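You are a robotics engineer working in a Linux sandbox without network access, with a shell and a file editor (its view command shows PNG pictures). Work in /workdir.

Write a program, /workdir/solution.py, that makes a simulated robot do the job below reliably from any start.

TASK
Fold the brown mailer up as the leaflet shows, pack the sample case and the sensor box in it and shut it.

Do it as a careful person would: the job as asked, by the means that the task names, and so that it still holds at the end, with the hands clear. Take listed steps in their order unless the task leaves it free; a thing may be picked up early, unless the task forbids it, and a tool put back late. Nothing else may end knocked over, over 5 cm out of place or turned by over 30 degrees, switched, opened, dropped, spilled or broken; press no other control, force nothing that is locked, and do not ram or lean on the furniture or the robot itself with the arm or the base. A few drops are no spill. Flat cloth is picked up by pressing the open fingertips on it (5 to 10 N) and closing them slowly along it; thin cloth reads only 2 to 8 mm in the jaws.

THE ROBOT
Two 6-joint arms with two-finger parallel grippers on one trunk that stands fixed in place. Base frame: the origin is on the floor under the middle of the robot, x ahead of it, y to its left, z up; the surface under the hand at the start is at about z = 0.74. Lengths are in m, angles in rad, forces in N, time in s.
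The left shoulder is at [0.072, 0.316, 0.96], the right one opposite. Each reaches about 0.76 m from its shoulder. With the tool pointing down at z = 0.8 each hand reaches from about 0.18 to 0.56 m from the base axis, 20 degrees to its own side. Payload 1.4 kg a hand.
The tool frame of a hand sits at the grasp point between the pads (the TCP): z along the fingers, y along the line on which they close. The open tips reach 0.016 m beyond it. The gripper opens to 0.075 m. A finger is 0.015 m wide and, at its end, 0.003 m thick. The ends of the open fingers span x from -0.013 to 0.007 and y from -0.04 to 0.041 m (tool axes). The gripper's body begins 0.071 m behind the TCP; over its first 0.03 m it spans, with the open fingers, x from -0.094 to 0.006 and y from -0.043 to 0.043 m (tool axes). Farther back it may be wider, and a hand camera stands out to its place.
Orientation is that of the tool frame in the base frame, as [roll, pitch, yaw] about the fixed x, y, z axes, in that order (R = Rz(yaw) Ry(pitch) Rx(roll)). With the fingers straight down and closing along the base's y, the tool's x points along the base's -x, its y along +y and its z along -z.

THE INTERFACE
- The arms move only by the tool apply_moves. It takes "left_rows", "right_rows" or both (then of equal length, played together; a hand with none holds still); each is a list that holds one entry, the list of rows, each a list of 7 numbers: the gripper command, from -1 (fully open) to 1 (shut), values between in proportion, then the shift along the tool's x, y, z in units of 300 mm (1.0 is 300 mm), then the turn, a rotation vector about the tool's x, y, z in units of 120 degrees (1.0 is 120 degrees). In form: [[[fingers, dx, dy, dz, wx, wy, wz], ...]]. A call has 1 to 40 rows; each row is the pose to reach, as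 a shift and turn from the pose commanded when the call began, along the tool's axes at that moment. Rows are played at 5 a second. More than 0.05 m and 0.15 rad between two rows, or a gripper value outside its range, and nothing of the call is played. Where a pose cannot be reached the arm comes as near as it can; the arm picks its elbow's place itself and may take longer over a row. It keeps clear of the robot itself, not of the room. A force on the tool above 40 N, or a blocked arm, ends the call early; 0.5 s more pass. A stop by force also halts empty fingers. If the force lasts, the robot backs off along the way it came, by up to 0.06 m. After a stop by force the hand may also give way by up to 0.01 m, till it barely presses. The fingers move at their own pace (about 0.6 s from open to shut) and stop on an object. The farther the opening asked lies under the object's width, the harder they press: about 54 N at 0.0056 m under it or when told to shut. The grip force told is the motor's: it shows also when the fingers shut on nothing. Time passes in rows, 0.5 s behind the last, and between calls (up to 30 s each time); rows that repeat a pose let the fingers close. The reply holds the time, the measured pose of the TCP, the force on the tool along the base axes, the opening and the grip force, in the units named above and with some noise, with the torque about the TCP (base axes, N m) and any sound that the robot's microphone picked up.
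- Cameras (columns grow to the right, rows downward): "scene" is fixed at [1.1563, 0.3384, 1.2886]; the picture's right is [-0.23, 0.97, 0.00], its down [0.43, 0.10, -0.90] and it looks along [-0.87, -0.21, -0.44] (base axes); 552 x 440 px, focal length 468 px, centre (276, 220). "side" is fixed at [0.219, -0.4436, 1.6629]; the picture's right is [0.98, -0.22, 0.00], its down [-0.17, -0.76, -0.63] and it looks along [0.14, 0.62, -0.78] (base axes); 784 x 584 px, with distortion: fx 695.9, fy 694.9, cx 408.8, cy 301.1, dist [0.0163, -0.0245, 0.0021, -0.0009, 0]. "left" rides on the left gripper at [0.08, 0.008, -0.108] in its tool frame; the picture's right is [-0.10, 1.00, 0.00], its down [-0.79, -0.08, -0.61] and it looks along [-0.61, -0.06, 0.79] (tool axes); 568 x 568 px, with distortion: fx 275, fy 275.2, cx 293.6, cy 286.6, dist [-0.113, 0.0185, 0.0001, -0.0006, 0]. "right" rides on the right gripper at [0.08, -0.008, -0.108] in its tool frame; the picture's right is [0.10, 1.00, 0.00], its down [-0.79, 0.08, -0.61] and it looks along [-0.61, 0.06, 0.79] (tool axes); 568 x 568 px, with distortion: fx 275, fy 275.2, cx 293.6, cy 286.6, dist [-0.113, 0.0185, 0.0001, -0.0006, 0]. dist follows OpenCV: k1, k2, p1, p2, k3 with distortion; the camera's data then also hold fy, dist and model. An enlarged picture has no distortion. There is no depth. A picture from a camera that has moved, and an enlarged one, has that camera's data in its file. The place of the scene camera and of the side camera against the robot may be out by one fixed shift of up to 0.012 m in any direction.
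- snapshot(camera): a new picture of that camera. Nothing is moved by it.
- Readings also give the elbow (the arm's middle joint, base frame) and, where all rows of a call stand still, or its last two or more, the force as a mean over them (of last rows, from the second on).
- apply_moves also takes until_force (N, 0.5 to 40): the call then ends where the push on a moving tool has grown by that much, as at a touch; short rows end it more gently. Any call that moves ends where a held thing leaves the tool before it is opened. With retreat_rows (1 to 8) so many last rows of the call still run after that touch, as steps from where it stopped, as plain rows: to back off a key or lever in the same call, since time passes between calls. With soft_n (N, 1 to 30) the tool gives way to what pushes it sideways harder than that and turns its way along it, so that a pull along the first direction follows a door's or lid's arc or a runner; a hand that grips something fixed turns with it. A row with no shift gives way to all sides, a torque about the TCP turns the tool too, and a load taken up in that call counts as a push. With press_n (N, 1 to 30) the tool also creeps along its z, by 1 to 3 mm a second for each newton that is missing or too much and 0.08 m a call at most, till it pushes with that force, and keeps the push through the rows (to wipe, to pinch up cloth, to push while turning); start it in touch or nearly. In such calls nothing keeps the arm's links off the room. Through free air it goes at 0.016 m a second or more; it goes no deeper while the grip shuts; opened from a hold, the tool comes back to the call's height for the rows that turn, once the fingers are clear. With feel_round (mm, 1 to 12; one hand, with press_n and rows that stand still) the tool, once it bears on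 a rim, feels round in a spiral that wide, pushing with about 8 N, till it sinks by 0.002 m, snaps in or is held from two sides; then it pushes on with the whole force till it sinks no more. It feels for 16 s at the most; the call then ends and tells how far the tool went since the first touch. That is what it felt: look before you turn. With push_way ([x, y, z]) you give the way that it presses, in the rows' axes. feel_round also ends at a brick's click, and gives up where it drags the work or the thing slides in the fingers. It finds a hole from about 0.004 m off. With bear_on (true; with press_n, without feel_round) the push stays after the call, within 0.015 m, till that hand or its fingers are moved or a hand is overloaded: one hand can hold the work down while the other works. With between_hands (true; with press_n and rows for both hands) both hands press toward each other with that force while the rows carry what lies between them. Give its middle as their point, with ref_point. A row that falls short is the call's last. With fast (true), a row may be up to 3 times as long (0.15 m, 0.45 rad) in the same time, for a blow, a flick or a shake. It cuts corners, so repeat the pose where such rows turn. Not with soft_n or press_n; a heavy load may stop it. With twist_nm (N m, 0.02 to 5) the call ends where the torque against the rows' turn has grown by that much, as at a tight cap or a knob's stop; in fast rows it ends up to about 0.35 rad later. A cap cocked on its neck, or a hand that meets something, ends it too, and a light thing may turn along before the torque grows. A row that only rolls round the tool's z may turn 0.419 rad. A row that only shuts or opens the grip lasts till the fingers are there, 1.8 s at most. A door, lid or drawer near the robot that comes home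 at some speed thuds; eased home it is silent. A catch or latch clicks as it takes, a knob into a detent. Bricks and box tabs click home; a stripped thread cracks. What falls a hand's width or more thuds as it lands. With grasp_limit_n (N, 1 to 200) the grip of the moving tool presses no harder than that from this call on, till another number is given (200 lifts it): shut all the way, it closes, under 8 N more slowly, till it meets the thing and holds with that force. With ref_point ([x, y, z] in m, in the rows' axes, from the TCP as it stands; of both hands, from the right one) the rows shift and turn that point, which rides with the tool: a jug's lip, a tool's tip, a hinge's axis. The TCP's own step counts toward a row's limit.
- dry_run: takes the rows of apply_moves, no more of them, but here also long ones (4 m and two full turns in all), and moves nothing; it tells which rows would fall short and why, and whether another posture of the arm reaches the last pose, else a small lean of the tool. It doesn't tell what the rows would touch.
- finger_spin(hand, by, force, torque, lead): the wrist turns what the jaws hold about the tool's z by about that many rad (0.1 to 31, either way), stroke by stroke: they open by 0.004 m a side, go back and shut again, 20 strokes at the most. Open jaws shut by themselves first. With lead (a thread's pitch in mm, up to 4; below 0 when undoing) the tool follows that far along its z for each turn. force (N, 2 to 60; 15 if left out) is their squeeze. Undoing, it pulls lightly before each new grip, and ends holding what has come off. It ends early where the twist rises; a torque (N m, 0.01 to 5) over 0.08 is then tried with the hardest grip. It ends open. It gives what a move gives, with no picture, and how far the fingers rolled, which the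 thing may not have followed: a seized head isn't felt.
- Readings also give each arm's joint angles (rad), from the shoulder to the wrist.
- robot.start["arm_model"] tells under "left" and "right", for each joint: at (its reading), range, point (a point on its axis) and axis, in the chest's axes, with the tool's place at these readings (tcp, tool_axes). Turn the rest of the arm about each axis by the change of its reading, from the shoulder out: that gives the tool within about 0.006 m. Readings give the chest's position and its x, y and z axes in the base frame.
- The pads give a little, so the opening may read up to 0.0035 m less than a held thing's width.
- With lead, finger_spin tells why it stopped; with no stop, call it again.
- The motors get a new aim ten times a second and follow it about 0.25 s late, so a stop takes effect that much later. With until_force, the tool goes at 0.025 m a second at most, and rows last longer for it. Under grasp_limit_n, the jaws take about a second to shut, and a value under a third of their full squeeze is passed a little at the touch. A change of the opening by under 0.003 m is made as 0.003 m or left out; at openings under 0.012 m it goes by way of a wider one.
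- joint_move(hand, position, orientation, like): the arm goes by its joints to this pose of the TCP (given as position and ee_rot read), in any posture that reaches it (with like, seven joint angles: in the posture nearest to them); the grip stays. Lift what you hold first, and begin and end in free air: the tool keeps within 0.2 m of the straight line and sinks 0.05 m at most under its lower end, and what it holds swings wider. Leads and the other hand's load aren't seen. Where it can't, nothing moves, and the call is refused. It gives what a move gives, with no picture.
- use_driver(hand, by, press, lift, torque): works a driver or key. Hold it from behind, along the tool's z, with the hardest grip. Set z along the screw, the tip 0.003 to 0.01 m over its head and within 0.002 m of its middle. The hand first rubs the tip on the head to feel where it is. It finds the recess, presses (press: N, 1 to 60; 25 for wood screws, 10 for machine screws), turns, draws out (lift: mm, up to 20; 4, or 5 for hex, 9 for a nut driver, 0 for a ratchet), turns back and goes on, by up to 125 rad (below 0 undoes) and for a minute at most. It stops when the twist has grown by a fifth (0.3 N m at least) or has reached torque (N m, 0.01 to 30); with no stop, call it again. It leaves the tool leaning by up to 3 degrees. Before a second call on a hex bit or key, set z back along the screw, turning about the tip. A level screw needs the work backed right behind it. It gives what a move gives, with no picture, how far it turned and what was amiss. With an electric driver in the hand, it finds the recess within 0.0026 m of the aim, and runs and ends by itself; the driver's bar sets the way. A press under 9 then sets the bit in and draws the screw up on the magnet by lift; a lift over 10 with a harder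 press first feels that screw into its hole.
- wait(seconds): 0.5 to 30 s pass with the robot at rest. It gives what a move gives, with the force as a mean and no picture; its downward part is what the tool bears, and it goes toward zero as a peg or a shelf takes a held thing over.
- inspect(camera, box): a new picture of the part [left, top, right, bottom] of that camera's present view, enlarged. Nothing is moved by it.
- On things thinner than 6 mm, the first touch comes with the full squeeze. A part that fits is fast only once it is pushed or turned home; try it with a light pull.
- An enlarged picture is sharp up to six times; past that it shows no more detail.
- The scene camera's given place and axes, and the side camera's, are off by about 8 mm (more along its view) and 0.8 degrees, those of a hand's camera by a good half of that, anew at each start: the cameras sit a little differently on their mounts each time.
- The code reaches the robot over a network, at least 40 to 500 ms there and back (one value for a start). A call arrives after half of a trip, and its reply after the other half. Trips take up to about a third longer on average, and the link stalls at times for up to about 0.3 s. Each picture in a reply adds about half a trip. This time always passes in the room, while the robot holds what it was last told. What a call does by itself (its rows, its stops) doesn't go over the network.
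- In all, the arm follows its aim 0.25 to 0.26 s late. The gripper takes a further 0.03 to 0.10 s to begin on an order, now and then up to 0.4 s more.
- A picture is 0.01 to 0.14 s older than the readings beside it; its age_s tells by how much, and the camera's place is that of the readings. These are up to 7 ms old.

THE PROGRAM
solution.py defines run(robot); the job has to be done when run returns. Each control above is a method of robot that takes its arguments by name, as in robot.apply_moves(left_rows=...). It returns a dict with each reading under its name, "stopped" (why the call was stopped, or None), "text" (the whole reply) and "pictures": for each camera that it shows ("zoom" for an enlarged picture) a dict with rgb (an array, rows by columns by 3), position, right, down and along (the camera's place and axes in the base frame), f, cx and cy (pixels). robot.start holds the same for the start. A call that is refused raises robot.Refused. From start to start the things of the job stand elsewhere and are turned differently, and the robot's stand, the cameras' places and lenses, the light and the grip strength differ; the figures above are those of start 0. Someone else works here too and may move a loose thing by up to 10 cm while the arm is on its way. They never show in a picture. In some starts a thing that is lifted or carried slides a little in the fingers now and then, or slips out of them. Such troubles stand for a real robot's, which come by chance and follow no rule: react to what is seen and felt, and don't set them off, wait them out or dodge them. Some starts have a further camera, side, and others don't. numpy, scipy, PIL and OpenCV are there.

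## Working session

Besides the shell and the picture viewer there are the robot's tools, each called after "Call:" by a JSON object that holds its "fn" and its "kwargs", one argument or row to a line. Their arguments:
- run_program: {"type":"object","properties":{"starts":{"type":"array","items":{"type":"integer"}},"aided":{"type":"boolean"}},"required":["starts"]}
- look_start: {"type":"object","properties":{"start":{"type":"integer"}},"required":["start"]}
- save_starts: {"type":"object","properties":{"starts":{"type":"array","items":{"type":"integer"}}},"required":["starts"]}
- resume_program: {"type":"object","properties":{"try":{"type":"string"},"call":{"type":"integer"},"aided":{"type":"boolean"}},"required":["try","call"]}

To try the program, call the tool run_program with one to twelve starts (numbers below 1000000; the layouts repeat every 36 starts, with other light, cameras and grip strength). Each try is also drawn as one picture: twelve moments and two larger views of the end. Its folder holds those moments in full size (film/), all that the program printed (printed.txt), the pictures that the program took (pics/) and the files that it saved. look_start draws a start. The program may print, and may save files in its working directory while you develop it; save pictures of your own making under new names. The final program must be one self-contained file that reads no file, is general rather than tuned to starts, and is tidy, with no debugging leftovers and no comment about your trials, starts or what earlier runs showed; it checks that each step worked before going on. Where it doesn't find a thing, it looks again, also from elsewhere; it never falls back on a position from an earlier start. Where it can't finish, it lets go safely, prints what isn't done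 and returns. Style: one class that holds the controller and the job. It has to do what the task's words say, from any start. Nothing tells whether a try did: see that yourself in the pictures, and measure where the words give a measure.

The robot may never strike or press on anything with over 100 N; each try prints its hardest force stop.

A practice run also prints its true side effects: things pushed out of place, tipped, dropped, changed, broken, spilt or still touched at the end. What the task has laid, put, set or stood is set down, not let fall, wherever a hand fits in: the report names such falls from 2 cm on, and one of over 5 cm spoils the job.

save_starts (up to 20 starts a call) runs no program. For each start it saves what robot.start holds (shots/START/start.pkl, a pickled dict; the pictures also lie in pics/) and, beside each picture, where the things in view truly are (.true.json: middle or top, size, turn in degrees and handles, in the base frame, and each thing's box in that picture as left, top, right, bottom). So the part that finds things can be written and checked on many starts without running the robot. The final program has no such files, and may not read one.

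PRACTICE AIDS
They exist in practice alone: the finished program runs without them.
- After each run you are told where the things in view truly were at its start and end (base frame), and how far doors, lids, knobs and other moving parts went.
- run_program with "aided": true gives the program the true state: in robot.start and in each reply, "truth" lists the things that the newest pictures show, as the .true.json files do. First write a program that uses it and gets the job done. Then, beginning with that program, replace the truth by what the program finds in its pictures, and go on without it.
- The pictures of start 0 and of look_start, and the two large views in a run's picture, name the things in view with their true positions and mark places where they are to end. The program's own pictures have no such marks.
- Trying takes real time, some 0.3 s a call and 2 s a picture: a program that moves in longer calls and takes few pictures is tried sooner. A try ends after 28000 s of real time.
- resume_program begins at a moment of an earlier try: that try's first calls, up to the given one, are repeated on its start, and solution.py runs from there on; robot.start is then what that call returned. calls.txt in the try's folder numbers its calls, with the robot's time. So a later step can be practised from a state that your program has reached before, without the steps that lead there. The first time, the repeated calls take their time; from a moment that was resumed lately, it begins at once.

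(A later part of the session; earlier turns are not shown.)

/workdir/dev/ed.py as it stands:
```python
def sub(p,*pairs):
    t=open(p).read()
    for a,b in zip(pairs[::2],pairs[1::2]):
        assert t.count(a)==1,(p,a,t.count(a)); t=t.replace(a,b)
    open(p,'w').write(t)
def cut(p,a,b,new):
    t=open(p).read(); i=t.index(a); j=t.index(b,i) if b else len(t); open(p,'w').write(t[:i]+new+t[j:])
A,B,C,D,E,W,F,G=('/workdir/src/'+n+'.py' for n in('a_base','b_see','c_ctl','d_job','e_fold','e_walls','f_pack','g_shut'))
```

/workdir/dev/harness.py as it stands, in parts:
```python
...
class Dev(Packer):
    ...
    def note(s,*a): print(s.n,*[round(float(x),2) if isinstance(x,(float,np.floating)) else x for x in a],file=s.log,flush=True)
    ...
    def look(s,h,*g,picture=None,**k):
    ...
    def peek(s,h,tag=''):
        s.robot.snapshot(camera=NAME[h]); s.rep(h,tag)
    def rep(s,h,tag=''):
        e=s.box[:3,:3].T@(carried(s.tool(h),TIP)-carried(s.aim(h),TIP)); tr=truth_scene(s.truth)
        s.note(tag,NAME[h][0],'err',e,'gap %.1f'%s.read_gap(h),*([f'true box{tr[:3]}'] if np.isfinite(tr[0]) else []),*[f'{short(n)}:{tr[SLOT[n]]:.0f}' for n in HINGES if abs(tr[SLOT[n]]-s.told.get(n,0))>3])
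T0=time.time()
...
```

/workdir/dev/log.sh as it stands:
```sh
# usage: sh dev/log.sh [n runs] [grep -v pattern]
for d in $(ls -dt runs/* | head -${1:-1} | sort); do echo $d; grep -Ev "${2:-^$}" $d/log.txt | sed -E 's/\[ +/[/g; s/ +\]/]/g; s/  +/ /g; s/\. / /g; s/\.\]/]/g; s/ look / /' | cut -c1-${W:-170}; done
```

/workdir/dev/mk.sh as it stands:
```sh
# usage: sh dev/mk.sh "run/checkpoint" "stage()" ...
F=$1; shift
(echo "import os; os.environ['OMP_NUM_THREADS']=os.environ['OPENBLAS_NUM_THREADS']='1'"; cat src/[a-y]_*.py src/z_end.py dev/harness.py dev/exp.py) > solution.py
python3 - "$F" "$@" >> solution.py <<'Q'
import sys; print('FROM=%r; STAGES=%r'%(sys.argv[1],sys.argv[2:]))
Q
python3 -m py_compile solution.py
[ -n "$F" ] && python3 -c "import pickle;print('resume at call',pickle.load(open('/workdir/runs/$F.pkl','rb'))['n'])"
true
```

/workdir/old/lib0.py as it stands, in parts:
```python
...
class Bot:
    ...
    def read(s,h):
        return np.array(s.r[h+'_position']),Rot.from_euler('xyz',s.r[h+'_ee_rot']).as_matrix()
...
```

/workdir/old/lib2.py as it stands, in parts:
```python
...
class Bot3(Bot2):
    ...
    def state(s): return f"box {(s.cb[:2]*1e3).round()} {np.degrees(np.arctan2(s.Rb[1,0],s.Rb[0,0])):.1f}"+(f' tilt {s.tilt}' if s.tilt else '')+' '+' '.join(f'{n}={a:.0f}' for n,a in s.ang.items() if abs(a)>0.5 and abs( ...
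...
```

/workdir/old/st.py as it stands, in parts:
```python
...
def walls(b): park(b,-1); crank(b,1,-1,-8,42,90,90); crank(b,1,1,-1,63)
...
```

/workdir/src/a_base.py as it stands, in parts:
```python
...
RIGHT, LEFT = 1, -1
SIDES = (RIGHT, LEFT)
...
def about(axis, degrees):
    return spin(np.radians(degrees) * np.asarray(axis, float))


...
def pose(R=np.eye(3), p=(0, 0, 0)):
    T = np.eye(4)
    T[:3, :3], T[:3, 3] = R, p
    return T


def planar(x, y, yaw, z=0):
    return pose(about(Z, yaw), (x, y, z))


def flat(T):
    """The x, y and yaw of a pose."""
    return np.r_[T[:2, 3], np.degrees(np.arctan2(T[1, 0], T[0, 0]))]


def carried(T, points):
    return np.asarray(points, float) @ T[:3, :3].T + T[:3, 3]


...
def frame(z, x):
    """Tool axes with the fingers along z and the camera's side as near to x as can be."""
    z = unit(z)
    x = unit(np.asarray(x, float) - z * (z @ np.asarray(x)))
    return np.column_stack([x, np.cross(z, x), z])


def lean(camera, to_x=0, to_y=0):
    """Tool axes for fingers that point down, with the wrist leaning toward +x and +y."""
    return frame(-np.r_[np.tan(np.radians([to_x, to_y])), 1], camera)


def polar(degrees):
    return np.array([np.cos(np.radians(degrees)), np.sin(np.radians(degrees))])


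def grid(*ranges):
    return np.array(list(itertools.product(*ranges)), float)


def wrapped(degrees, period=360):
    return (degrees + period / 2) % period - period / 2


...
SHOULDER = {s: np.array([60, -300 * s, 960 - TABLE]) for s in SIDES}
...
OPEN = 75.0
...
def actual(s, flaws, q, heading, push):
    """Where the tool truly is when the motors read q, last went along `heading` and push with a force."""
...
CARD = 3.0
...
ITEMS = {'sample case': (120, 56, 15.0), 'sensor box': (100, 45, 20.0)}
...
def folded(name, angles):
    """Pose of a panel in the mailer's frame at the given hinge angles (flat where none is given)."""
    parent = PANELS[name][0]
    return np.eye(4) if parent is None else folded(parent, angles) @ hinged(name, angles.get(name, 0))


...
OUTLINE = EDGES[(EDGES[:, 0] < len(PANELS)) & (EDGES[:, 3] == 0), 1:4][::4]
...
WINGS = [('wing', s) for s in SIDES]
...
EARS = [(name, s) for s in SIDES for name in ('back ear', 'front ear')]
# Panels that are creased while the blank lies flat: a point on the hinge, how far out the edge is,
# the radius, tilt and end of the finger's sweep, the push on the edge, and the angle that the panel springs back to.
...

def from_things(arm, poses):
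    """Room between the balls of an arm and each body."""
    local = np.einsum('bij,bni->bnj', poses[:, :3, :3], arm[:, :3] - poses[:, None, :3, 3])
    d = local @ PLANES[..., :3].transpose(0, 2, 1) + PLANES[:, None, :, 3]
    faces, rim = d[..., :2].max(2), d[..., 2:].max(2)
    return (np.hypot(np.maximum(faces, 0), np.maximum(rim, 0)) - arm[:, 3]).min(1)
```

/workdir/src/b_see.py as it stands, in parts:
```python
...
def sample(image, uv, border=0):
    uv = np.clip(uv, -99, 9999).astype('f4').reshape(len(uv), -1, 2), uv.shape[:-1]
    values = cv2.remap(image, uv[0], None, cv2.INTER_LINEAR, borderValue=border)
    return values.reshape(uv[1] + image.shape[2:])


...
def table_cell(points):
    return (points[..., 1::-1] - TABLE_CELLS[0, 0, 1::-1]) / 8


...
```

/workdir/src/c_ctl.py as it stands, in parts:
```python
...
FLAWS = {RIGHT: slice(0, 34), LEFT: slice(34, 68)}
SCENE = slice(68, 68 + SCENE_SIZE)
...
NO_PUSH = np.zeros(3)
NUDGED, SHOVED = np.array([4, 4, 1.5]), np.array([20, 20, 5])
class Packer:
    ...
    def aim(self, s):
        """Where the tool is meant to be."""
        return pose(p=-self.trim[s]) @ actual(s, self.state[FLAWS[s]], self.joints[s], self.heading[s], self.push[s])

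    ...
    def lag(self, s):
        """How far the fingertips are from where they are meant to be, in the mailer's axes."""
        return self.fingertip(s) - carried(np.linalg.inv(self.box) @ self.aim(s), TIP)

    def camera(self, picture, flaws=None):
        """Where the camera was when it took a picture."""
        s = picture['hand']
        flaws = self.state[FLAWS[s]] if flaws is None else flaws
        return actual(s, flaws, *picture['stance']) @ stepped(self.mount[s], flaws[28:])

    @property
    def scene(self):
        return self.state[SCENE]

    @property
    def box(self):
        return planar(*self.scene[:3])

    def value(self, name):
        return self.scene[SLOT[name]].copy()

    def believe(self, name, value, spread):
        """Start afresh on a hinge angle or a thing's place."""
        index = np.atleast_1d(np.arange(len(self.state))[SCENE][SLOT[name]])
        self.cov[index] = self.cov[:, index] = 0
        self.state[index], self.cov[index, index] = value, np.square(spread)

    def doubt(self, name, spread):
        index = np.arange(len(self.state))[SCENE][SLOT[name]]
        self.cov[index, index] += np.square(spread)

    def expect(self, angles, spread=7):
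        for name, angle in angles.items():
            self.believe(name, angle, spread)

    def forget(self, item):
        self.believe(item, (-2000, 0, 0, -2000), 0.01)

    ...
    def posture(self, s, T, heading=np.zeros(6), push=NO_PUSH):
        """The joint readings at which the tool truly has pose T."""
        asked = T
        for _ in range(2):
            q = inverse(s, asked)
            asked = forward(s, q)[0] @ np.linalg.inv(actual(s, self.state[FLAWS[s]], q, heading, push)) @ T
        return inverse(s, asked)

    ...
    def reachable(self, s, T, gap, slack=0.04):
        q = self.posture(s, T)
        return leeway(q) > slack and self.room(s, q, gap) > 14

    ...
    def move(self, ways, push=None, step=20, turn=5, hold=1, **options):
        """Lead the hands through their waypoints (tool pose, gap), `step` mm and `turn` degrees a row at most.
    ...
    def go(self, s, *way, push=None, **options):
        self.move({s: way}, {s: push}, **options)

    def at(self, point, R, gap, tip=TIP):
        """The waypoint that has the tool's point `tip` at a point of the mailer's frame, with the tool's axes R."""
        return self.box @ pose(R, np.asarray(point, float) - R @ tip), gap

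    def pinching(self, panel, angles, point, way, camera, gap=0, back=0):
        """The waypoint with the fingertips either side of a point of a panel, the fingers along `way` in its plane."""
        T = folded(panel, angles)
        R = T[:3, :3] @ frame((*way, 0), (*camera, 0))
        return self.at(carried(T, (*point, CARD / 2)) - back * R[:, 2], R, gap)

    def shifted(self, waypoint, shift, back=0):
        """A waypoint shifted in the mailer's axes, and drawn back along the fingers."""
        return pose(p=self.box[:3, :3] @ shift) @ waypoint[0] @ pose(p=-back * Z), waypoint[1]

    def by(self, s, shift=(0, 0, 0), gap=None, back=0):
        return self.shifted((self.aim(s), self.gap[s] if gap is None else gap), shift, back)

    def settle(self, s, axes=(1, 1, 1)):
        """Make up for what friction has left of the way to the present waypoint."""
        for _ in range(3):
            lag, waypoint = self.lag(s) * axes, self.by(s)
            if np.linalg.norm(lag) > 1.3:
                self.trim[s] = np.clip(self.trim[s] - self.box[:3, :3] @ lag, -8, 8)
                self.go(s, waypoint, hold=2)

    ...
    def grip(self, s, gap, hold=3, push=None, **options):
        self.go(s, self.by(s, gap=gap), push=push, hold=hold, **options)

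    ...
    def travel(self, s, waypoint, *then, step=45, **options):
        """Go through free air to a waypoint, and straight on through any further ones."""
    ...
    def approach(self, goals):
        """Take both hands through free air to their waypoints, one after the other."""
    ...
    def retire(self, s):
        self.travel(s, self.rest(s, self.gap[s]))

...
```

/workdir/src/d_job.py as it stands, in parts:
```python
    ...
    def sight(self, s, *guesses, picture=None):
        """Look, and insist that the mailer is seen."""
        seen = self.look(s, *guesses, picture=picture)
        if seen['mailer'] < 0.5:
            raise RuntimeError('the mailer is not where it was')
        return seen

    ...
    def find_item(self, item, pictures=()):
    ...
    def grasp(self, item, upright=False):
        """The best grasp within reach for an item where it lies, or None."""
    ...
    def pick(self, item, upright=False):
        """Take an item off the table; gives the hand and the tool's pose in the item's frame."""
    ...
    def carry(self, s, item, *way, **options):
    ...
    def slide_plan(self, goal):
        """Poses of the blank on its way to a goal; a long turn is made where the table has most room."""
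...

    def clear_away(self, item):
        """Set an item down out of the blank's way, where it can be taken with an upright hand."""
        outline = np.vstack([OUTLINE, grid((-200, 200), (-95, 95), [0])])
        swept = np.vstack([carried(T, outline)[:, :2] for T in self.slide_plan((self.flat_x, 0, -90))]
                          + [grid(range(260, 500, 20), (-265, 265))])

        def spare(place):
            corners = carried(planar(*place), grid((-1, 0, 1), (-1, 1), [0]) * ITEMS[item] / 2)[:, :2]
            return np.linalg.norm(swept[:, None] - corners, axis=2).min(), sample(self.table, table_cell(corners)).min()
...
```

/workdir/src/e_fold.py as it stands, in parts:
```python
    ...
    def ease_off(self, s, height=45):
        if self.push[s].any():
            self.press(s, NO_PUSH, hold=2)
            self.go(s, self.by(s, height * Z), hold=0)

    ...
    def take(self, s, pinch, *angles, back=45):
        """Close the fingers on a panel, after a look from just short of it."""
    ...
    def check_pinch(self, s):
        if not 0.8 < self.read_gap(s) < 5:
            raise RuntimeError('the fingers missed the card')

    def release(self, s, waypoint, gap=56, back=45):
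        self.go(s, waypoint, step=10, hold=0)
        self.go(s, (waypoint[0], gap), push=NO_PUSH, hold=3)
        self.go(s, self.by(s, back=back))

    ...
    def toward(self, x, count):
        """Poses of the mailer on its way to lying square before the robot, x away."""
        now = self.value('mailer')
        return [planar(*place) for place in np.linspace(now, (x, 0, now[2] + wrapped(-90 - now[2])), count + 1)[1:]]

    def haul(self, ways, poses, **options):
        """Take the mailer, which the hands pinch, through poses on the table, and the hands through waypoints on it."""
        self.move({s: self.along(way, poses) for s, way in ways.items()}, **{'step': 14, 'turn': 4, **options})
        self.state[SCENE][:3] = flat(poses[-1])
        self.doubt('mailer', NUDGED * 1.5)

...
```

```bash
cd /workdir; python3 - <<'E'
exec(open('dev/ed.py').read())
cut(D,"    def clear_away(self, item):","    @property\n    def flat_x",'''    def spare_place(self, item):
        """A function that tells how far a place for an item is from the mailer's way and from the table's edge."""
        outline = np.vstack([OUTLINE, grid((-200, 200), (-95, 95), [0])])
        swept = np.vstack([carried(T, outline)[:, :2] for T in self.slide_plan((self.flat_x, 0, -90))]
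                          + [grid(range(260, 500, 20), (-265, 265))])

        def spare(place):
            corners = footprint(item, planar(*place))
            return np.linalg.norm(swept[:, None] - corners, axis=2).min(), sample(self.table, table_cell(corners)).min()

        return spare

    def swing(self, s, start, end):
        """Tool poses from one to another, turning the way that the wrist allows, without a dip."""
        postures = np.linspace(self.posture(s, start), self.posture(s, end), 7)
        way = [actual(s, self.state[FLAWS[s]], q, np.zeros(6), NO_PUSH) for q in postures]
        return [pose(T[:3, :3], p) for T, p in zip(way, np.linspace(start[:3, 3], end[:3, 3], 7))]

    def park(self, item, s, hold):
        """Set a held item down out of the mailer's way, where it can be taken with an upright hand."""
        here, up = self.aim(s), pose(p=30 * Z)
        places = grid(range(240, 600, 20), -s * np.arange(240, 560, 15), range(0, 360, 30))
        room = np.array([*map(self.spare_place(item), places)])
        far = np.linalg.norm(places[:, :2] - SHOULDER[s][:2], axis=1)
        merit = np.minimum(np.minimum(room[:, 0], 3 * room[:, 1] - 30), 65) - np.maximum(far - 420, 0) / 2
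        turned = abs(wrapped(places[:, 2] - flat(here @ np.linalg.inv(hold))[2]))
        merit -= np.linalg.norm(places[:, :2] - here[:2, 3], axis=1) / 40 + turned / 30
        for place in places[np.argsort(-merit)]:
            T = planar(*place) @ hold
            if self.reachable(s, T, 50) and all(self.reachable(s, P, 50) for P in self.swing(s, up @ here, up @ T)[2::2]):
                break
        self.note('park',place)
        self.carry(s, item, up @ here, step=10)
        self.carry(s, item, *self.swing(s, up @ here, up @ T))
        self.carry(s, item, pose(p=-Z) @ T, step=5)
        self.grip(s, OPEN, grasp_limit_n=200)
        self.believe(item, (*place, 0), (6, 6, 6, 0.01))
        self.go(s, self.by(s, (0, 0, 60)))
        if (self.look(s)[item] or 0) < 0.5:
            self.find_item(item)
        self.retire(s)

    def clear_away(self, item):
        if self.spare_place(item)(self.value(item))[0] < 35 or not self.grasp(item, upright=True):
            self.park(item, *self.pick(item))

''')
sub(A,'''def from_things(arm, poses):''','''def footprint(item, T):
    """The x and y of the corners of an item at a pose, and of the middles of its long sides."""
    return carried(T, grid((-1, 0, 1), (-1, 1), [0]) * ITEMS[item] / 2)[:, :2]


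def from_things(arm, poses):''',
'''# Panels that are creased while''','''TRAY = {'front': 89.3, 'back': 89.3, **dict.fromkeys(EARS, 89.6),
        **{(name, s): angle for s in SIDES for name, angle in (('outer', 89.6), ('ridge', 94), ('inner', 86))}}
# Panels that are creased while''')
open(F,'w').write('''
    # ------------------------------------------------------------ packing

    def spans(self, item):
        """The least and the greatest x and y of an item in the mailer's frame."""
        corners = footprint(item, np.linalg.inv(self.box) @ planar(*self.value(item)))
        return corners.min(0), corners.max(0)

    def inside(self, item):
        low, high = self.spans(item)
        return (low > (-103, -68)).all() and (high < (103, 68)).all()

    def check_tray(self, s):
        """Look into the mailer from above, and find again any item that should be there and isn't seen."""
        items = [item for item in ITEMS if self.inside(item)]
        self.travel(s, self.at((25 * s, -35, 105), lean(s * X, 5 * s, -18), OPEN))
        self.doubt('mailer', NUDGED / 2)
        for item in items:
            self.doubt(item, (3, 3, 3, 0))
        seen = self.sight(s)
        for item in items:
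            if (seen[item] or 0) < 0.5:
                self.find_item(item)

    def lay(self, item, front, tilt):
        """Lay an item in the mailer with its front edge first, the hand leaning clear of the lid."""
        s, hold = self.pick(item, upright=True)
        if hold[2, 2] > -0.999:
            return self.park(item, s, hold)
        turned = planar(0, ITEMS[item][1] / 2, 0 if s * hold[0, 0] > 0 else 180) @ hold
        x = np.clip(8 * s - turned[0, 3], -12, 12)

        def tilted(z, ahead=0, aside=0):
            return self.box @ pose(about(X, tilt), (x + aside * s, front - ahead, CARD + z)) @ turned

        start = pose(p=30 * Z) @ self.aim(s)
        self.carry(s, item, start, step=10)
        self.carry(s, item, *self.swing(s, start, tilted(30, front + 45, 250)))
        self.carry(s, item, tilted(88, front + 45, 225), tilted(88, front + 30), tilted(60, 6), tilted(24))
        self.settle(s, (1, 1, 0))
        self.carry(s, item, tilted(1), step=4, push=-Z)
        self.rep(s,'down')
        self.grip(s, ITEMS[item][1] + 7, hold=4, push=NO_PUSH, grasp_limit_n=200)
        self.believe(item, (*flat(self.box @ planar(x, front + ITEMS[item][1] / 2, 0)), CARD), (4, 4, 3, 0.01))
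        self.go(s, self.by(s, (0, -8, 46)), self.by(s, (0, -25, 100)), step=10, hold=0)
        self.check_tray(s)

    def nudge(self, s, item, back):
        """Push an item in the mailer toward the front wall, till its far edge is at y = back."""
        (left, _), (right, now) = self.spans(item)

        def behind(y, z):
            return self.at((np.clip((left + right) / 2, -25, 25), y, z), lean(s * X, 0, -18), 0)

        self.go(s, behind(now - 10, 90), behind(now + 5, 50), behind(now + 13, 25), step=15)
        self.settle(s, (1, 1, 0))
        self.go(s, behind(now + 13, 11), behind(back + 7, 11), step=4, hold=2)
        self.rep(s,'nudged')
        self.believe(item, (*flat(self.box @ planar((left + right) / 2, back - ITEMS[item][1] / 2, 0)), CARD), (3, 5, 4, 0.01))
        self.go(s, behind(back + 12, 40), behind(back - 10, 100), hold=0)
        self.check_tray(s)

    def stow(self, item, front, tilt, back=None):
        for _ in range(5):
            if not self.inside(item):
                self.lay(item, front, tilt)
            elif back is not None and self.spans(item)[1][1] > back + 6:
                self.nudge(LEFT, item, back)
            else:
                self.note(item,*self.spans(item))
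                return
        raise RuntimeError(f'the {item} does not come to lie in its place')

    def pack(self):
        """The sample case goes in front and the sensor box behind it, both clear of where the flaps will go."""
        self.expect(TRAY, 0.3)
        self.retire(RIGHT)
        self.stow('sample case', -25, 10, back=3)
        self.retire(LEFT)
        self.stow('sensor box', 15, 20)
''')
open(G,'w').write('''
    # ------------------------------------------------------------ the lid

    def crease_flap(self):
        """Pinch the flap and bend it forward, drawing it back a little so that the lid stays upright."""
        def pinch(angle, gap=0, back=0):
            angles = {**TRAY, 'lid': self.value('lid'), 'flap': angle}
            return self.pinching('flap', angles, (45, 299), (-0.5, -0.87), (1, 0), gap, back)

        for item in ITEMS:
            self.forget(item)
        start = self.value('flap')
        self.take(RIGHT, pinch, start, back=50)
        self.go(RIGHT, *[self.shifted(pinch(start + (84 - start) * k), 25 * k * Y) for k in np.arange(1, 9) / 8],
                push=-4 * Z, step=8)
        self.peek(RIGHT,'top')
        self.state[SCENE][:3] = flat(self.box @ pose(p=11 * Y))
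        self.doubt('mailer', NUDGED * 1.5)
        self.go(RIGHT, pinch(72), pinch(60), push=NO_PUSH, step=10, hold=0)
        self.release(RIGHT, pinch(48), 50, 50)
        self.expect({'flap': 43}, 5)
        self.doubt('lid', 4)
        self.retire(RIGHT)
        self.sight(RIGHT, {}, {'flap': 0})

    def by_wing(self, s, angle, lid, gap=0, back=0):
        """The waypoint for a hand that pinches a wing from its tip, its camera toward the lid's hinge."""
        way = np.array([-s, -1]) * polar(37 + max(0, lid - 31))
        return self.pinching(('wing', s), {**TRAY, 'lid': lid, ('wing', s): angle}, (144 * s, 215.4), way, (0, -1), gap, back)

    def fold_wings(self):
        """Pinch both wings, fold them forward and lower the lid till they are between the side walls."""
        def now(gap=0, back=0):
            return {s: self.by_wing(s, self.value(('wing', s)), self.value('lid'), gap, back) for s in SIDES}

        self.approach(now(50, 45))
        self.doubt('mailer', NUDGED / 2)
        for s in SIDES:
            self.sight(s)
        self.move({s: [waypoint] for s, waypoint in now(50).items()}, step=12, hold=0)
        self.move({s: [waypoint] for s, waypoint in now().items()}, hold=4)
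        for s in SIDES:
            self.rep(s,'pinch')
            self.check_pinch(s)
        stops = {s: np.linspace((self.value(('wing', s)), self.value('lid')), (94, 0), 10)[1:] for s in SIDES}
        self.haul({s: [self.by_wing(s, *stop) for stop in stops[s]] for s in SIDES}, self.toward(410, 9), step=8)
        self.peek(RIGHT,'folded')
        self.move({s: [self.by_wing(s, 94, lid) for lid in range(7, 36, 7)] for s in SIDES},
                  dict.fromkeys(SIDES, -2 * Z), step=6)
        self.peek(RIGHT,'lowered')
        self.go(RIGHT, self.by_wing(RIGHT, 91, 35, 14), hold=4, push=NO_PUSH)
        self.go(RIGHT, self.by_wing(RIGHT, 89, 32, 14, 36))
        self.expect({'lid': 31, **dict.fromkeys(WINGS, 90)}, 4)
        self.doubt('flap', 4)

    def on_flap(self, lid, flap, radius, tilt, off=0, x=-10):
        """The waypoint with the right hand's shut fingertips on the outside of the flap."""
        T = folded('flap', {**TRAY, 'lid': lid, 'flap': flap})
        return self.at(carried(T, (x, 261.3 + radius, -1.5 - off)), lean(X, 32, -tilt), 0)

    def on_lid(self, lid, off=0):
        """The waypoint with the left hand's shut fingertips on the outside of the lid."""
        T = folded('lid', {**TRAY, 'lid': lid})
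        return self.at(carried(T, (-15, 196.4, -3 - off)), lean((-0.5, -0.87, 0), -30), 0)

    def lower_lid(self):
        """The right hand takes the lid over from the left and bends it down so far that it keeps the wings in."""
        def finger(lid, off=0):
            return self.on_flap(lid, self.value('flap') + 3, 17, 5, off)

        self.go(RIGHT, self.by(RIGHT, (50, 0, 70), 0))
        self.travel(RIGHT, finger(self.value('lid'), 45))
        self.sight(RIGHT)
        lid = self.value('lid')
        self.go(RIGHT, finger(lid, 10), hold=0)
        self.go(RIGHT, finger(lid + 1), step=4, push=-4 * Z, hold=2)
        self.peek(RIGHT,'on')
        self.go(LEFT, self.by_wing(LEFT, 92, lid, 16), hold=4, push=NO_PUSH)
        self.go(LEFT, self.by_wing(LEFT, 90, lid - 3, 16, 36), hold=0)
        self.go(LEFT, self.by(LEFT, (-70, 0, 15)))
        self.go(RIGHT, *map(finger, np.linspace(lid, 62, 6)[1:]), step=6, push=-2 * Z)
        self.peek(RIGHT,'down')
        self.go(RIGHT, self.by(RIGHT, 60 * Z), push=NO_PUSH)
        self.expect({'lid': 36, 'flap': 50}, 5)
        self.doubt('mailer', NUDGED)
        self.sight(RIGHT)

    def tuck(self):
        """With one hand on the lid and one on the flap, guide the flap behind the front wall, and press the lid shut."""
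        lid, flap = self.value('lid'), self.value('flap')
        self.travel(RIGHT, self.on_flap(lid, flap, 42, 20, 20, -5))
        self.travel(LEFT, self.on_lid(lid, 35))
        self.move({RIGHT: [self.on_flap(lid, flap, 42, 20, 4, -5)], LEFT: [self.on_lid(lid, 4)]}, step=10)
        for flap, lid, tilt, radius, right, left in ((flap + 20, lid + 4, 22, 41, 1.5, 1), (92, lid + 8, 24, 40, 2, 1.5), (116, lid + 13, 30, 40, 3, 3),
                                                    (120, 58, 30, 40, 3.5, 4), (118, 66, 30, 36, 3.5, 4), (113, 73, 30, 27, 3.5, 4)):
            (cos, sin), (ahead, down) = polar(lid + flap - 90), polar(lid)
            self.move({RIGHT: [self.on_flap(lid, flap, radius, tilt, 0, -5)], LEFT: [self.on_lid(lid)]},
                      {RIGHT: right * np.array([0, sin, -cos]), LEFT: -left * np.array([0, ahead, down])}, step=4, hold=2)
            self.peek(RIGHT,f'{lid:.0f} {flap:.0f} {self.lag(LEFT)}')
        self.go(RIGHT, self.by(RIGHT, (0, -30, 0)), self.by(RIGHT, (60, -40, 50)), push=NO_PUSH, step=12)
        self.peek(RIGHT,'away')
        self.go(LEFT, self.on_lid(82), self.on_lid(90), step=4, push=-12 * Z, hold=3)
        self.peek(LEFT,'pressed')
        self.ease_off(LEFT)
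        self.expect({'lid': 90, 'flap': 90}, 3)
        for s in SIDES:
            self.retire(s)
            self.sight(s)
''')
sub('dev/harness.py',"*([f'true box{tr[:3]}'] if np.isfinite(tr[0]) else [])","*([f'box{tr[:3]}'] if np.abs(tr[:3]-s.told.get('box',0)).max()>1.5 and not s.told.update(box=tr[:3]) else [])")
E
cat > dev/exp.py <<'E'
E
sed -n 1,200p dev/fake.py | head -60; sh dev/mk.sh 091_start34/roll_left "pack()" "crease_flap()" "fold_wings()" "lower_lid()" "tuck()"
```

```text
# offline robot: exact kinematics, pictures drawn from the model, no physics (the scene follows what the program expects)
import sys,os,pickle
src=open('/workdir/solution.py').read(); exec(compile(src,'solution.py','exec'))
from scipy.spatial.transform import Rotation as Rot
LAY=pickle.load(open('/workdir/tmp/layouts.pkl','rb'))
class Fake:
    def __init__(s,n):
        s.start=pickle.load(open(f'/workdir/shots/{n}/start.pkl','rb')); s.r=dict(s.start,text='',stopped=None); s.scene=truth_scene(LAY[n].values(),np.zeros(SCENE_SIZE))
    def apply_moves(s,**k):
        for h in SIDES:
            if NAME[h]+'_rows' in k:
                W=np.array(k[NAME[h]+'_rows'][0]); assert len(W)<=40 and abs(W[:,0]).max()<=1; s.r['clock']+=0.2*len(W)/sum('rows' in a for a in k)
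                w=W[-1]; T=stepped(B.sent[h],np.r_[w[1:4]*300,w[4:]*np.radians(120)]); q=B.joints[h]; T=forward(h,q)[0]
                s.r[NAME[h]+'_position']=list((T[:3,3]+TABLE*Z)/1e3); s.r[NAME[h]+'_ee_rot']=list(Rot.from_matrix(T[:3,:3]).as_euler('xyz')); s.r[NAME[h]+'_joint angles']=list(np.insert(q,2,0)); s.r[NAME[h]+'_finger_gap']=0.0375*(1-w[0])
                if w[0]==1: s.r[NAME[h]+'_finger_gap']=0.0022
        s.r['clock']+=0.7; return dict(s.r)
    def joint_move(s,**k): return dict(s.r)
    def wait(s,**k): return dict(s.r)
    def snapshot(s,camera): return {'pictures':{camera:s.start['pictures'][camera]},'text':''}
class FDev(Dev):
    def __init__(s,robot):
        global B; B=s; Dev.__init__(s,robot)
    def shoot(s,h): return Packer.shoot(s,h)
    def look(s,h,*g,**k):
        for n,v in (g[0] if g else {}).items(): s.believe(n,v,1)
        s.n+=1
        return {n:1.0 for n in BODIES+['mailer']}
    def find_fingertips(s,h,p): return 1
    def holds(s,h,i): return True
    def rep(s,*a): pass
    def save(s,name): Dev.save(s,name)
def hunt(views,marked,middle,spread,table=None):
    for n in ITEMS:
        if marked[0][1]==marks(n,B.scene)[0][1]: return R0.scene[SLOT[n]][:3],1
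    return (R0.scene[:3] if spread[2]==180 else np.array(middle) if spread[2] in(60,25) else 2*np.array(middle)-B.value('mailer')),1
def table_map(views,p):
    c=TABLE_CELLS; m=(c[...,0]>DEPTH-540)&(c[...,0]<DEPTH)&(c[...,1]>-470)&(c[...,1]<640); return 8*cv2.distanceTransform(m.astype('u1'),cv2.DIST_L2,5)
Dev0=Dev; Dev=Dev
os.makedirs('/workdir/tmp/fake',exist_ok=True); os.chdir('/workdir/tmp/fake')
for a in sys.argv[1:] or ['14']:
    n,_,d=a.partition(':'); n=int(n); R0=Fake(n); DEPTH=int(d or np.clip(carried(planar(*R0.scene[:3]),PIVOT)[0]+372,660,850)); open('log.txt','w').close()
    b=FDev(R0)
    if FROM: b.__dict__.update(pickle.load(open('/workdir/runs/'+FROM+'.pkl','rb'))); R0.r=dict(b.reply,text='',stopped=None)
    try:
        for st in STAGES: b.note('==',st); eval('b.'+st)
    except Exception: b.note(traceback.format_exc()[-700:])
    out=[l for l in open('log.txt') if not l.split(' ',2)[1:2] in(['=='],['blank'],['sample'],['sensor'],['expected'])]
    print('--',a,'depth',DEPTH,'clock %.0f'%R0.r['clock'],'calls',b.n); print(''.join(out)[:int(os.environ.get('N',1500))])
resume at call 316
```

Call:
{"fn": "resume_program", "kwargs": {
  "try": "091_start34",
  "call": 316,
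  "aided": true
}}

```text
start 34: the program ran to its end; ended at 895 s after 105 calls; force stops 0; side effects: none; picture: runs/094_start34/film.png
truly, at the start (base frame, m): brown mailer middle [0.372, 0.141, 0.741], turned -177.0 degrees; sample case middle [0.402, 0.397, 0.749], turned -155.0 degrees; brown mailer inside top [0.372, 0.137, 0.743], turned -177.0 degrees; sensor box middle [0.594, -0.283, 0.75], turned 33.0 degrees; brown mailer front wall middle [0.366, 0.24, 0.741], turned to 0.0 degrees (shut 90.0, open 0.0); brown mailer right front ear middle [0.231, 0.231, 0.741], turned to -0.0 degrees (shut 90.0, open 0.0); brown mailer right outer wall middle [0.231, 0.133, 0.741], turned to -0.0 degrees (shut 90.0, open 0.0); brown mailer right wall top middle [0.195, 0.131, 0.741], turned to -0.0 degrees (shut 90.0, open 0.0); brown mailer left front ear middle [0.501, 0.246, 0.741], turned to -0.0 degrees (shut 90.0, open 0.0); brown mailer back wall middle [0.377, 0.042, 0.741], turned to -0.0 degrees (shut 90.0, open 0.0); brown mailer left outer wall middle [0.513, 0.149, 0.741], turned to 0.0 degrees (shut 90.0, open 0.0); brown mailer right inner wall middle [0.16, 0.129, 0.741], turned to -0.0 degrees (shut 90.0, open 0.0); brown mailer right back ear middle [0.243, 0.036, 0.741], turned to 0.0 degrees (shut 90.0, open 0.0); brown mailer left wall top middle [0.548, 0.151, 0.741], turned to 0.0 degrees (shut 90.0, open 0.0); brown mailer left back ear middle [0.512, 0.051, 0.741], turned to 0.0 degrees (shut 90.0, open 0.0); brown mailer left inner wall middle [0.584, 0.153, 0.741], turned to 0.0 degrees (shut 90.0, open 0.0)
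truly, at the end (base frame, m): brown mailer middle [0.428, 0.008, 0.741], turned -84.0 degrees; sample case middle [0.393, 0.007, 0.752], turned 96.0 degrees; sensor box middle [0.463, 0.008, 0.753], turned 96.0 degrees; brown mailer left wall top middle [0.416, 0.112, 0.806], turned to 93.0 degrees (shut 90.0, open 0.0); brown mailer left lid wing middle [0.412, 0.104, 0.806], turned to 88.6 degrees (shut 90.0, open 0.0); brown mailer right wall top middle [0.439, -0.097, 0.806], turned to 93.4 degrees (shut 90.0, open 0.0); brown mailer right lid wing middle [0.433, -0.09, 0.806], turned to 88.6 degrees (shut 90.0, open 0.0); brown mailer left outer wall middle [0.416, 0.116, 0.774], turned to 89.6 degrees (shut 90.0, open 0.0); brown mailer right front ear middle [0.403, -0.101, 0.773], turned to 89.6 degrees (shut 90.0, open 0.0); brown mailer left front ear middle [0.38, 0.108, 0.773], turned to 89.6 degrees (shut 90.0, open 0.0); brown mailer left inner wall middle [0.417, 0.108, 0.774], turned to 86.3 degrees (shut 90.0, open 0.0); brown mailer right outer wall middle [0.439, -0.1, 0.774], turned to 89.6 degrees (shut 90.0, open 0.0); brown mailer left back ear middle [0.452, 0.116, 0.772], turned to 89.6 degrees (shut 90.0, open 0.0); brown mailer right inner wall middle [0.439, -0.093, 0.774], turned to 85.9 degrees (shut 90.0, open 0.0); brown mailer right back ear middle [0.475, -0.093, 0.772], turned to 89.6 degrees (shut 90.0, open 0.0); brown mailer tuck flap middle [0.343, -0.001, 0.844], turned to 34.0 degrees (shut 90.0, open 0.0)
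truly, parts that move: brown mailer front wall turns from 90 (shut) to 0 (open) degrees: 0 at the start, 0 to 92 on the way, 89.7 at the end; brown mailer right front ear turns from 90 (shut) to 0 (open) degrees: -0 at the start, -0 to 90 on the way, 89.6 at the end; brown mailer right outer wall turns from 90 (shut) to 0 (open) degrees: -0 at the start, -0 to 90.4 on the way, 89.6 at the end; brown mailer right wall top turns from 90 (shut) to 0 (open) degrees: -0 at the start, -0 to 95 on the way, 93.4 at the end; brown mailer left front ear turns from 90 (shut) to 0 (open) degrees: -0 at the start, -0 to 90.1 on the way, 89.6 at the end; brown mailer back wall turns from 90 (shut) to 0 (open) degrees: -0 at the start, -0 to 92 on the way, 91.2 at the end; brown mailer left outer wall turns from 90 (shut) to 0 (open) degrees: 0 at the start, 0 to 90.4 on the way, 89.6 at the end; brown mailer right inner wall turns from 90 (shut) to 0 (open) degrees: -0 at the start, -0 to 111.6 on the way, 85.9 at the end
_'))
                     ~~~~^^^^^^^^^
  File "<string>", line 1, in <module>
  File "solution.py", line 1889, in tuck
    self.sight(s)
    ~~~~~~~~~~^^^
  File "solution.py", line 1028, in sight
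    raise RuntimeError('the mailer is not where it was')
RuntimeError: the mailer is not where it was
```

```bash
cd /workdir; W=190 sh dev/log.sh 1
```

```text
runs/094_start34
316 == pack()
319 l 0.00 d[-0.5 0.4 1.5] box[368.9 -7.9 -91.3] e[2.9 -2.9 -0.3] front=89(-) rr=94(-) ri=86(-) lr=94(-) li=86(-) sampl[407.3 393 -155.6](0.8)e[5.3 -4 -0.6]
321 grasp l err [0.2 -3.3 -1.9] gap 56.0 box[366 -5 -91]
326 down l err [-1.4 1.5 -4] gap 56.0
330 l 0.76 d[1.8 -1 0.6] box[370.6 -5.3 -91.8] e[4.6 -0.3 -0.8] flap=1(1.0) sampl[369.6 -3.8 -90.7](0.7)e[3.6 -1.8 0.3] senso[457.9 -373 30.4](0.5)e[2.9 1 -0.6]
332 nudged l err [-2 7.3 2.8] gap 0.0
335 l 0.69 d[1 0.1 0.2] box[368.7 -4.4 -91.6] e[2.7 0.6 -0.6] sampl[350.5 -2.4 -90.7](0.7)e[2.5 -1.4 0.3] senso[456.2 -373.2 30.4](0.5)e[1.2 0.8 -0.6]
340 nudged l err [-1.1 5 -1.1] gap 0.0
343 l 0.73 d[-0.3 0.1 0.2] box[368.1 -4.6 -91.6] e[2.1 0.4 -0.6] sampl[345.5 -3 -90.6](0.8)e[2.5 -1 0.4]
343 sample case [-61.5 -51.6] [59.5 6.4]
346 r 0.70 d[-0.3 0 0] box[368.1 -4.8 -91.6] e[2.1 0.2 -0.6]
348 grasp r err [0.1 -1.4 -3.1] gap 44.0
355 down r err [-2.5 3.6 -1.1] gap 44.0
359 r 0.73 d[0.3 -1.3 0.1] box[368.6 -5.2 -91.2] e[1.6 -1.2 -0.2] sampl[342 -0.2 -92.2](0.9)e[2 1.8 -1.2] senso[408.9 -10.5 -92.6](1.0)e[3.9 -1.5 -0.6]
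359 sensor box [-46 16.7] [55.1 64.1]
359 CHECKPOINT pack t 772.3 real 282 cpu 4
359 == crease_flap()
359 TIGHT ['right'] {'limit': -65}
361 r 0.74 d[0.6 4.5 0.1] box[364.9 -3.4 -92] e[-2.1 0.6 -1]
363 pinch r err [0.6 0 -3.6] gap 2.0
365 top r err [-0.1 -0.5 -2.9] gap 2.0 box[366 -3 -91] flap:88
371 r 0.88 d[1.4 -10.8 -0] box[385.1 -2.8 -91.6] e[0.1 -0.8 -0.6] lid=1(-) flap=44(0.8)
371 CHECKPOINT crease_flap t 804.3 real 319 cpu 5
371 == fold_wings()
374 r 0.72 d[1.2 0.7 -0.3] box[385.2 -1.4 -91.9] e[0.2 0.6 -0.9]
375 l 0.81 d[-2.5 -3 -0.2] box[387.1 -2.9 -92.2] e[2.1 -0.9 -1.2]
377 pinch r err [-0.2 -0.4 -1.4] gap 2.0 box[385 -2 -92]
377 pinch l err [0 -0.3 0.3] gap 2.0
379 folded r err [1 0.7 -2.6] gap 2.0 box[411 2 -90] rw:93 lw:95
381 lowered r err [0.4 0.3 0.4] gap 2.0 box[409 1 -90] lid:30 rw:93 lw:95
381 TIGHT ['right'] {'limit': 9}
382 TIGHT ['right'] {'limit': 9}
383 CHECKPOINT fold_wings t 830.2 real 371 cpu 6
383 == lower_lid()
386 r 0.72 d[-8.3 2 0.1] box[408 -8.2 -90.2] e[-1 -10.2 -0.2] lid=28(0.8) flap=46!43(0.6) rw=90!84(-) lw=90!94(-)
389 on r err [3.1 -0.9 -2.5] gap 0.0 flap:52 rw:84 lw:94
394 down r err [2.9 1.5 -1.7] gap 0.0 lid:62 flap:51
396 r 0.81 d[7.4 -3.1 0.2] box[411.1 -0.6 -90.2] e[2.1 -1.6 -0.2] lid=36(0.9) rw=90!86(-) lw=90!86(-)
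396 CHECKPOINT lower_lid t 851.9 real 412 cpu 7
396 == tuck()
401 40 66 [-3.3 -1.6 -6.1] r err [2.2 -5.6 -5.7] gap 0.0 lid:44 flap:62
403 44 92 [-3 -0.4 -4.8] r err [2.5 -7.4 -7.2] gap 0.0 box[420 2 -89] lid:52 flap:72
405 49 116 [-4.6 4.4 -6.4] r err [4.3 -7.4 -8.2] gap 0.0 box[431 4 -86] lid:60 flap:78
407 58 120 [-4.5 6.5 -7] r err [4.6 -5.9 -7.3] gap 0.0 box[433 5 -85] lid:67 flap:78
409 66 118 [-4 8.9 -4.9] r err [6 -3 -6.9] gap 0.0 lid:72 flap:76
411 73 113 [-3.7 10.2 -3.4] r err [3.7 0.5 -3.2] gap 0.0 lid:77 flap:64
413 away r err [0.3 1.3 0.8] gap 0.0 lid:78
415 pressed l err [-8.1 3.4 0.4] gap 0.0 box[428 8 -84] lid:87 flap:31
419 r 0.53 d[0.9 -49.6 0.1] box[429.2 7.1 -83.8] e[1.2 -0.9 0.2] lid=91!69(1.0) flap=90!34(0.3)
421 l 0.49 d[-1.9 -0.7 0] box[429.7 5.4 -83.9] e[1.7 -2.6 0.1] flap=90!34(0.2)
421 Traceback (most recent call last):
 File "solution.py", line 1975, in run
 b.note('==',st); eval('b.'+st); b.save(''.join(c for c in st if c.isalnum() or c in '-_'))
 ~~~~^^^^^^^^^
 File "<string>", line 1, in <module>
 File "solution.py", line 1889, in tuck
 self.sight(s)
 ~~~~~~~~~~^^^
 File "solution.py", line 1028, in sight
 raise RuntimeError('the mailer is not where it was')
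RuntimeError: the mailer is not where it was
```

```bash
cd /workdir; python3 tmp/v.py 094_start34 386 419; cat tmp/v.py; sed -n '/^def visible/,$p' src/b_see.py | head -5; grep -n "^def " src/b_see.py
```

```text
import sys
exec(''.join(open(f'/workdir/src/{n}.py').read() for n in('a_base','b_see','c_ctl'))); exec(open('/workdir/dev/vis.py').read())
ims=[]
for n in sys.argv[2:]:
    b,h,p=restore(glob.glob(f'/workdir/runs/{sys.argv[1]}_*/looks/{int(n):04d}.pkl')[0]); b.state=b.d.get('after',b.state)
    ims.append(overlay(p,b.camera(p),b.scene))
sheet(ims,min(len(ims),2 if len(ims)==4 else 3),int(os.environ.get('PW',568)))
def visible(picture, camera, scene):
    """The edge points that should show: their rows, pixels, normals, weights, and on which side no card lies."""
    poses, eye = placed(scene), camera[:3, 3]
    points = edge_points(EDGES, poses)
    keep = sample(picture['clear'], pixels(picture, camera, points)) > 0.99
3:def project(picture, points):
14:def mounted(picture):
19:def pixels(picture, camera, points):
23:def sample(image, uv, border=0):
29:def develop(picture, camera, arms, grey):
45:def cast(poses, eye, points):
58:def edge_points(edges, poses, shift=0):
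63:def visible(picture, camera, scene):
87:def steps_across(picture, edges, uv, normal, bare, reach):
106:def align(slope, weight, strength, exact, starts, blurs, spent):
128:def fit(picture, camera, scene, doubt):
162:def colours(picture, camera):
175:def shade(views, colour, points):
188:def table_cell(points):
192:def table_map(views, blank_pose):
204:def marks(thing, scene):
226:def hunt(views, marked, middle, spread, table=None):
247:def apex(picture, uv):Traceback (most recent call last):
  File "/workdir/tmp/v.py", line 5, in <module>
    b,h,p=restore(glob.glob(f'/workdir/runs/{sys.argv[1]}_*/looks/{int(n):04d}.pkl')[0]); b.state=b.d.get('after',b.state)
                  ~~~~~~~~~~~~~~~~~~~~~~~~~~~~~~~~~~~~~~~~~~~~~~~~~~~~~~~~~~~~~~~~~~^^^
IndexError: list index out of range
```

View /workdir/tmp/a.png

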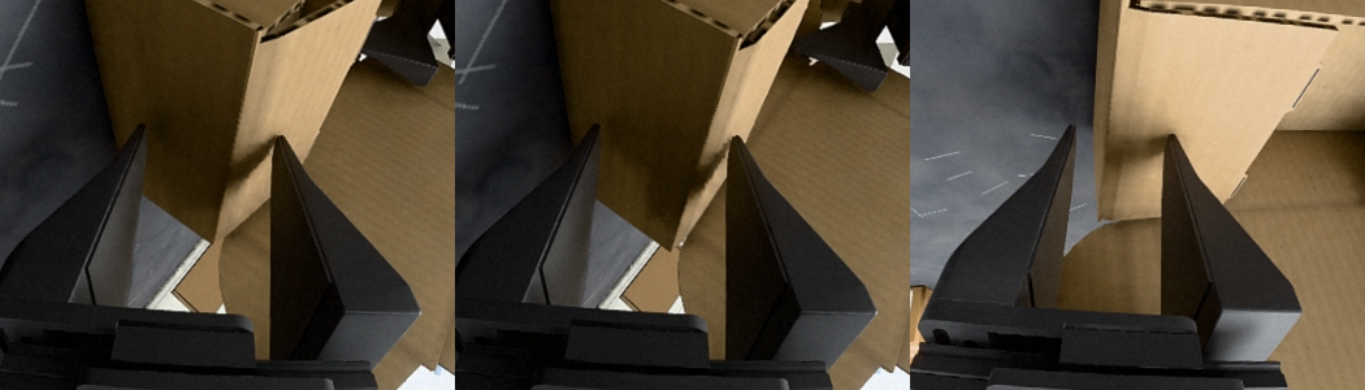

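```bash
cd /workdir; python3 tmp/v.py 094 386 419; sed -n 63,161p src/b_see.py
```

```text
def visible(picture, camera, scene):
    """The edge points that should show: their rows, pixels, normals, weights, and on which side no card lies."""
    poses, eye = placed(scene), camera[:3, 3]
    points = edge_points(EDGES, poses)
    keep = sample(picture['clear'], pixels(picture, camera, points)) > 0.99
    edges, points = EDGES[keep], points[keep]
    keep = (1 - cast(poses, eye, points)[0]) * np.linalg.norm(points - eye, axis=1) < 1.0
    edges, points = edges[keep], points[keep]
    uv = pixels(picture, camera, points)
    way, across = edge_points(edges, poses, edges[:, 4:7]) - points, edge_points(edges, poses, edges[:, 7:] * Z) - points
    along = pixels(picture, camera, points + way) - uv
    normal = unit(along + 1e-9) @ [[0, 1], [-1, 0]]
    aside = unit(np.cross(points - eye, way))
    aside *= 4 / ((pixels(picture, camera, points + aside) - uv) * normal).sum(1)[:, None]
    (near, face, body), (far, other, second) = cast(poses, eye, points - aside), cast(poses, eye, points + aside)
    rise = ((near[:, None] * (points - aside - eye) - far[:, None] * (points + aside - eye)) * face).sum(1)
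    differ = ((face * other).sum(1) < 0.93) | (abs(rise) > 5) | (np.maximum(near, far) == 99)
    band = abs(((pixels(picture, camera, points + across) - uv) * normal).sum(1))
    keep = differ & (np.minimum(near, far) < 99) & ((((points - eye) * across).sum(1) > 0) | (band > 4))
    bare = ((far == 99) | (second >= len(PANELS))) * 1 - ((near == 99) | (body >= len(PANELS)))
    weight = np.minimum(np.linalg.norm(along, axis=1) / 1.5, 1.5)
    return edges[keep], uv[keep], normal[keep], weight[keep], bare[keep]


def steps_across(picture, edges, uv, normal, bare, reach):
    """Strength and exact offset of the brightness steps along each edge point's normal."""
    offsets = np.arange(-reach - 5, reach + 6)
    line = uv[:, None] + offsets[:, None] * normal[:, None]
    along = (normal @ [[0, 2], [-2, 0]])[:, None]
    light = sum(sample(picture['light'], line + k * along, (40,) * 3) for k in (-1, 0, 1))
    card, clear = sample(picture['card'], line), sample(picture['clear'], line)
    step = np.linalg.norm((light[:, 2:] - light[:, :-2]) / (light[:, 2:] + light[:, :-2]), axis=2)
    before, here, after = step[:, 3:-5], step[:, 4:-4], step[:, 5:-3]
    strength = np.maximum(here - 0.02, 0) / (here + 0.04) * ((here >= before) & (here > after))
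    strength *= np.minimum(clear[:, 2:-8], clear[:, 8:-2]) > 0.99
    low, high, bare = card[:, :-10], card[:, 10:], bare[:, None]
    inside, outside = np.where(bare > 0, low, high), np.where(bare > 0, high, low)
    fits = np.where(bare, np.maximum(inside, card[:, 5:-5]) * (1 - 0.6 * outside), 0.8 * np.maximum(low, high))
    strength *= np.where(edges[:, :1] < len(PANELS), fits, 1)
    exact = offsets[5:-5] + np.clip((before - after) / (2 * (before + after - 2 * here) - 1e-9), -0.5, 0.5)
    return strength.astype('f4'), exact.astype('f4')


def align(slope, weight, strength, exact, starts, blurs, spent):
    """Pull many starts onto the steps found, coarse to fine; slope is pixels per unit of spread."""
    reach, rows, size = strength.shape[1] // 2, np.arange(len(slope)), slope.shape[1]
    squares = (slope[:, :, None] * slope[:, None]).reshape(len(slope), -1).astype('f4')

    def blurred(table, blur):
        return cv2.GaussianBlur(table, (0, 1), blur, borderType=cv2.BORDER_CONSTANT) * blur * 2.507

    def cells(z):
        return rows, np.clip(np.rint(z @ slope.T).astype(int) + reach, 0, 2 * reach)

    z = starts
    for blur in blurs:
        mass = blurred(strength, blur) + 1e-6
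        goal, trust = blurred(strength * exact, blur) / mass, weight[:, None] * mass / (mass + 0.3) / (1 + blur ** 2)
        for _ in range(2):
            at = cells(z)
            information = (trust[at].astype('f4') @ squares).reshape(-1, size, size) + np.eye(size)
            z = np.linalg.solve(information, ((trust[at] * goal[at]) @ slope - spent)[..., None])[..., 0]
    return z, np.minimum(mass[cells(z)], 0.8), information


def fit(picture, camera, scene, doubt):
    """Fit the scene's edges to a picture.

    The unknowns are a step of the camera and a change of the scene, with covariance `doubt`.
    Gives a score, the change, its covariance, and for each body how much of it showed and how well.
    """
    root, rng = np.linalg.cholesky(doubt), np.random.default_rng(0)
    z = np.zeros(len(doubt))
    for tries, blurs in ((96, (6, 3, 1.5)), (32, (3, 1.5)), (1, (1.5, 1.1))):
        change = root @ z
        edges, uv, normal, weight, bare = visible(picture, stepped(camera, change[:6]), scene + change[6:])
        if len(edges) < 20:
            return -1e3, 0 * z, doubt, np.zeros(len(BODIES)), np.zeros(len(BODIES))
        points, slope = edge_points(edges, placed(scene + change[6:])), []
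        for k, nudge in enumerate(np.diag(np.sqrt(np.diag(doubt)) * 1e-2)):
            moved = edge_points(edges, placed(scene + (change + nudge)[6:])) if k >= 6 else points
            shifted = pixels(picture, stepped(camera, (change + nudge)[:6]), moved)
            slope.append(((shifted - uv) * normal).sum(1) / nudge[k])
        slope = np.transpose(slope) @ root
        reach = int(np.clip(3 * np.percentile(np.linalg.norm(slope, axis=1), 95), 10, 70)) if tries > 1 else 8
        strength, exact = steps_across(picture, edges, uv, normal, bare, reach)
        starts = rng.normal(size=(tries, len(z))) * np.linspace(0, 1.5, tries)[:, None]
        if tries < 96:
            starts *= rng.random(starts.shape) < 0.15
        step, match, information = align(slope, weight, strength, exact, starts, blurs, z)
        score = (match - 0.25) @ weight - 0.5 * ((z + step) ** 2).sum(1)
        best = score.argmax()
        z = z + step[best]
    body = edges[:, 0].astype(int)
    shown = np.bincount(body, weight, len(BODIES))
    quality = np.bincount(body, weight * (match[0] > 0.25), len(BODIES)) / np.maximum(shown, 1e-6)
    return score[0], root @ z, root @ np.linalg.solve(information[0], root.T), shown, quality
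```

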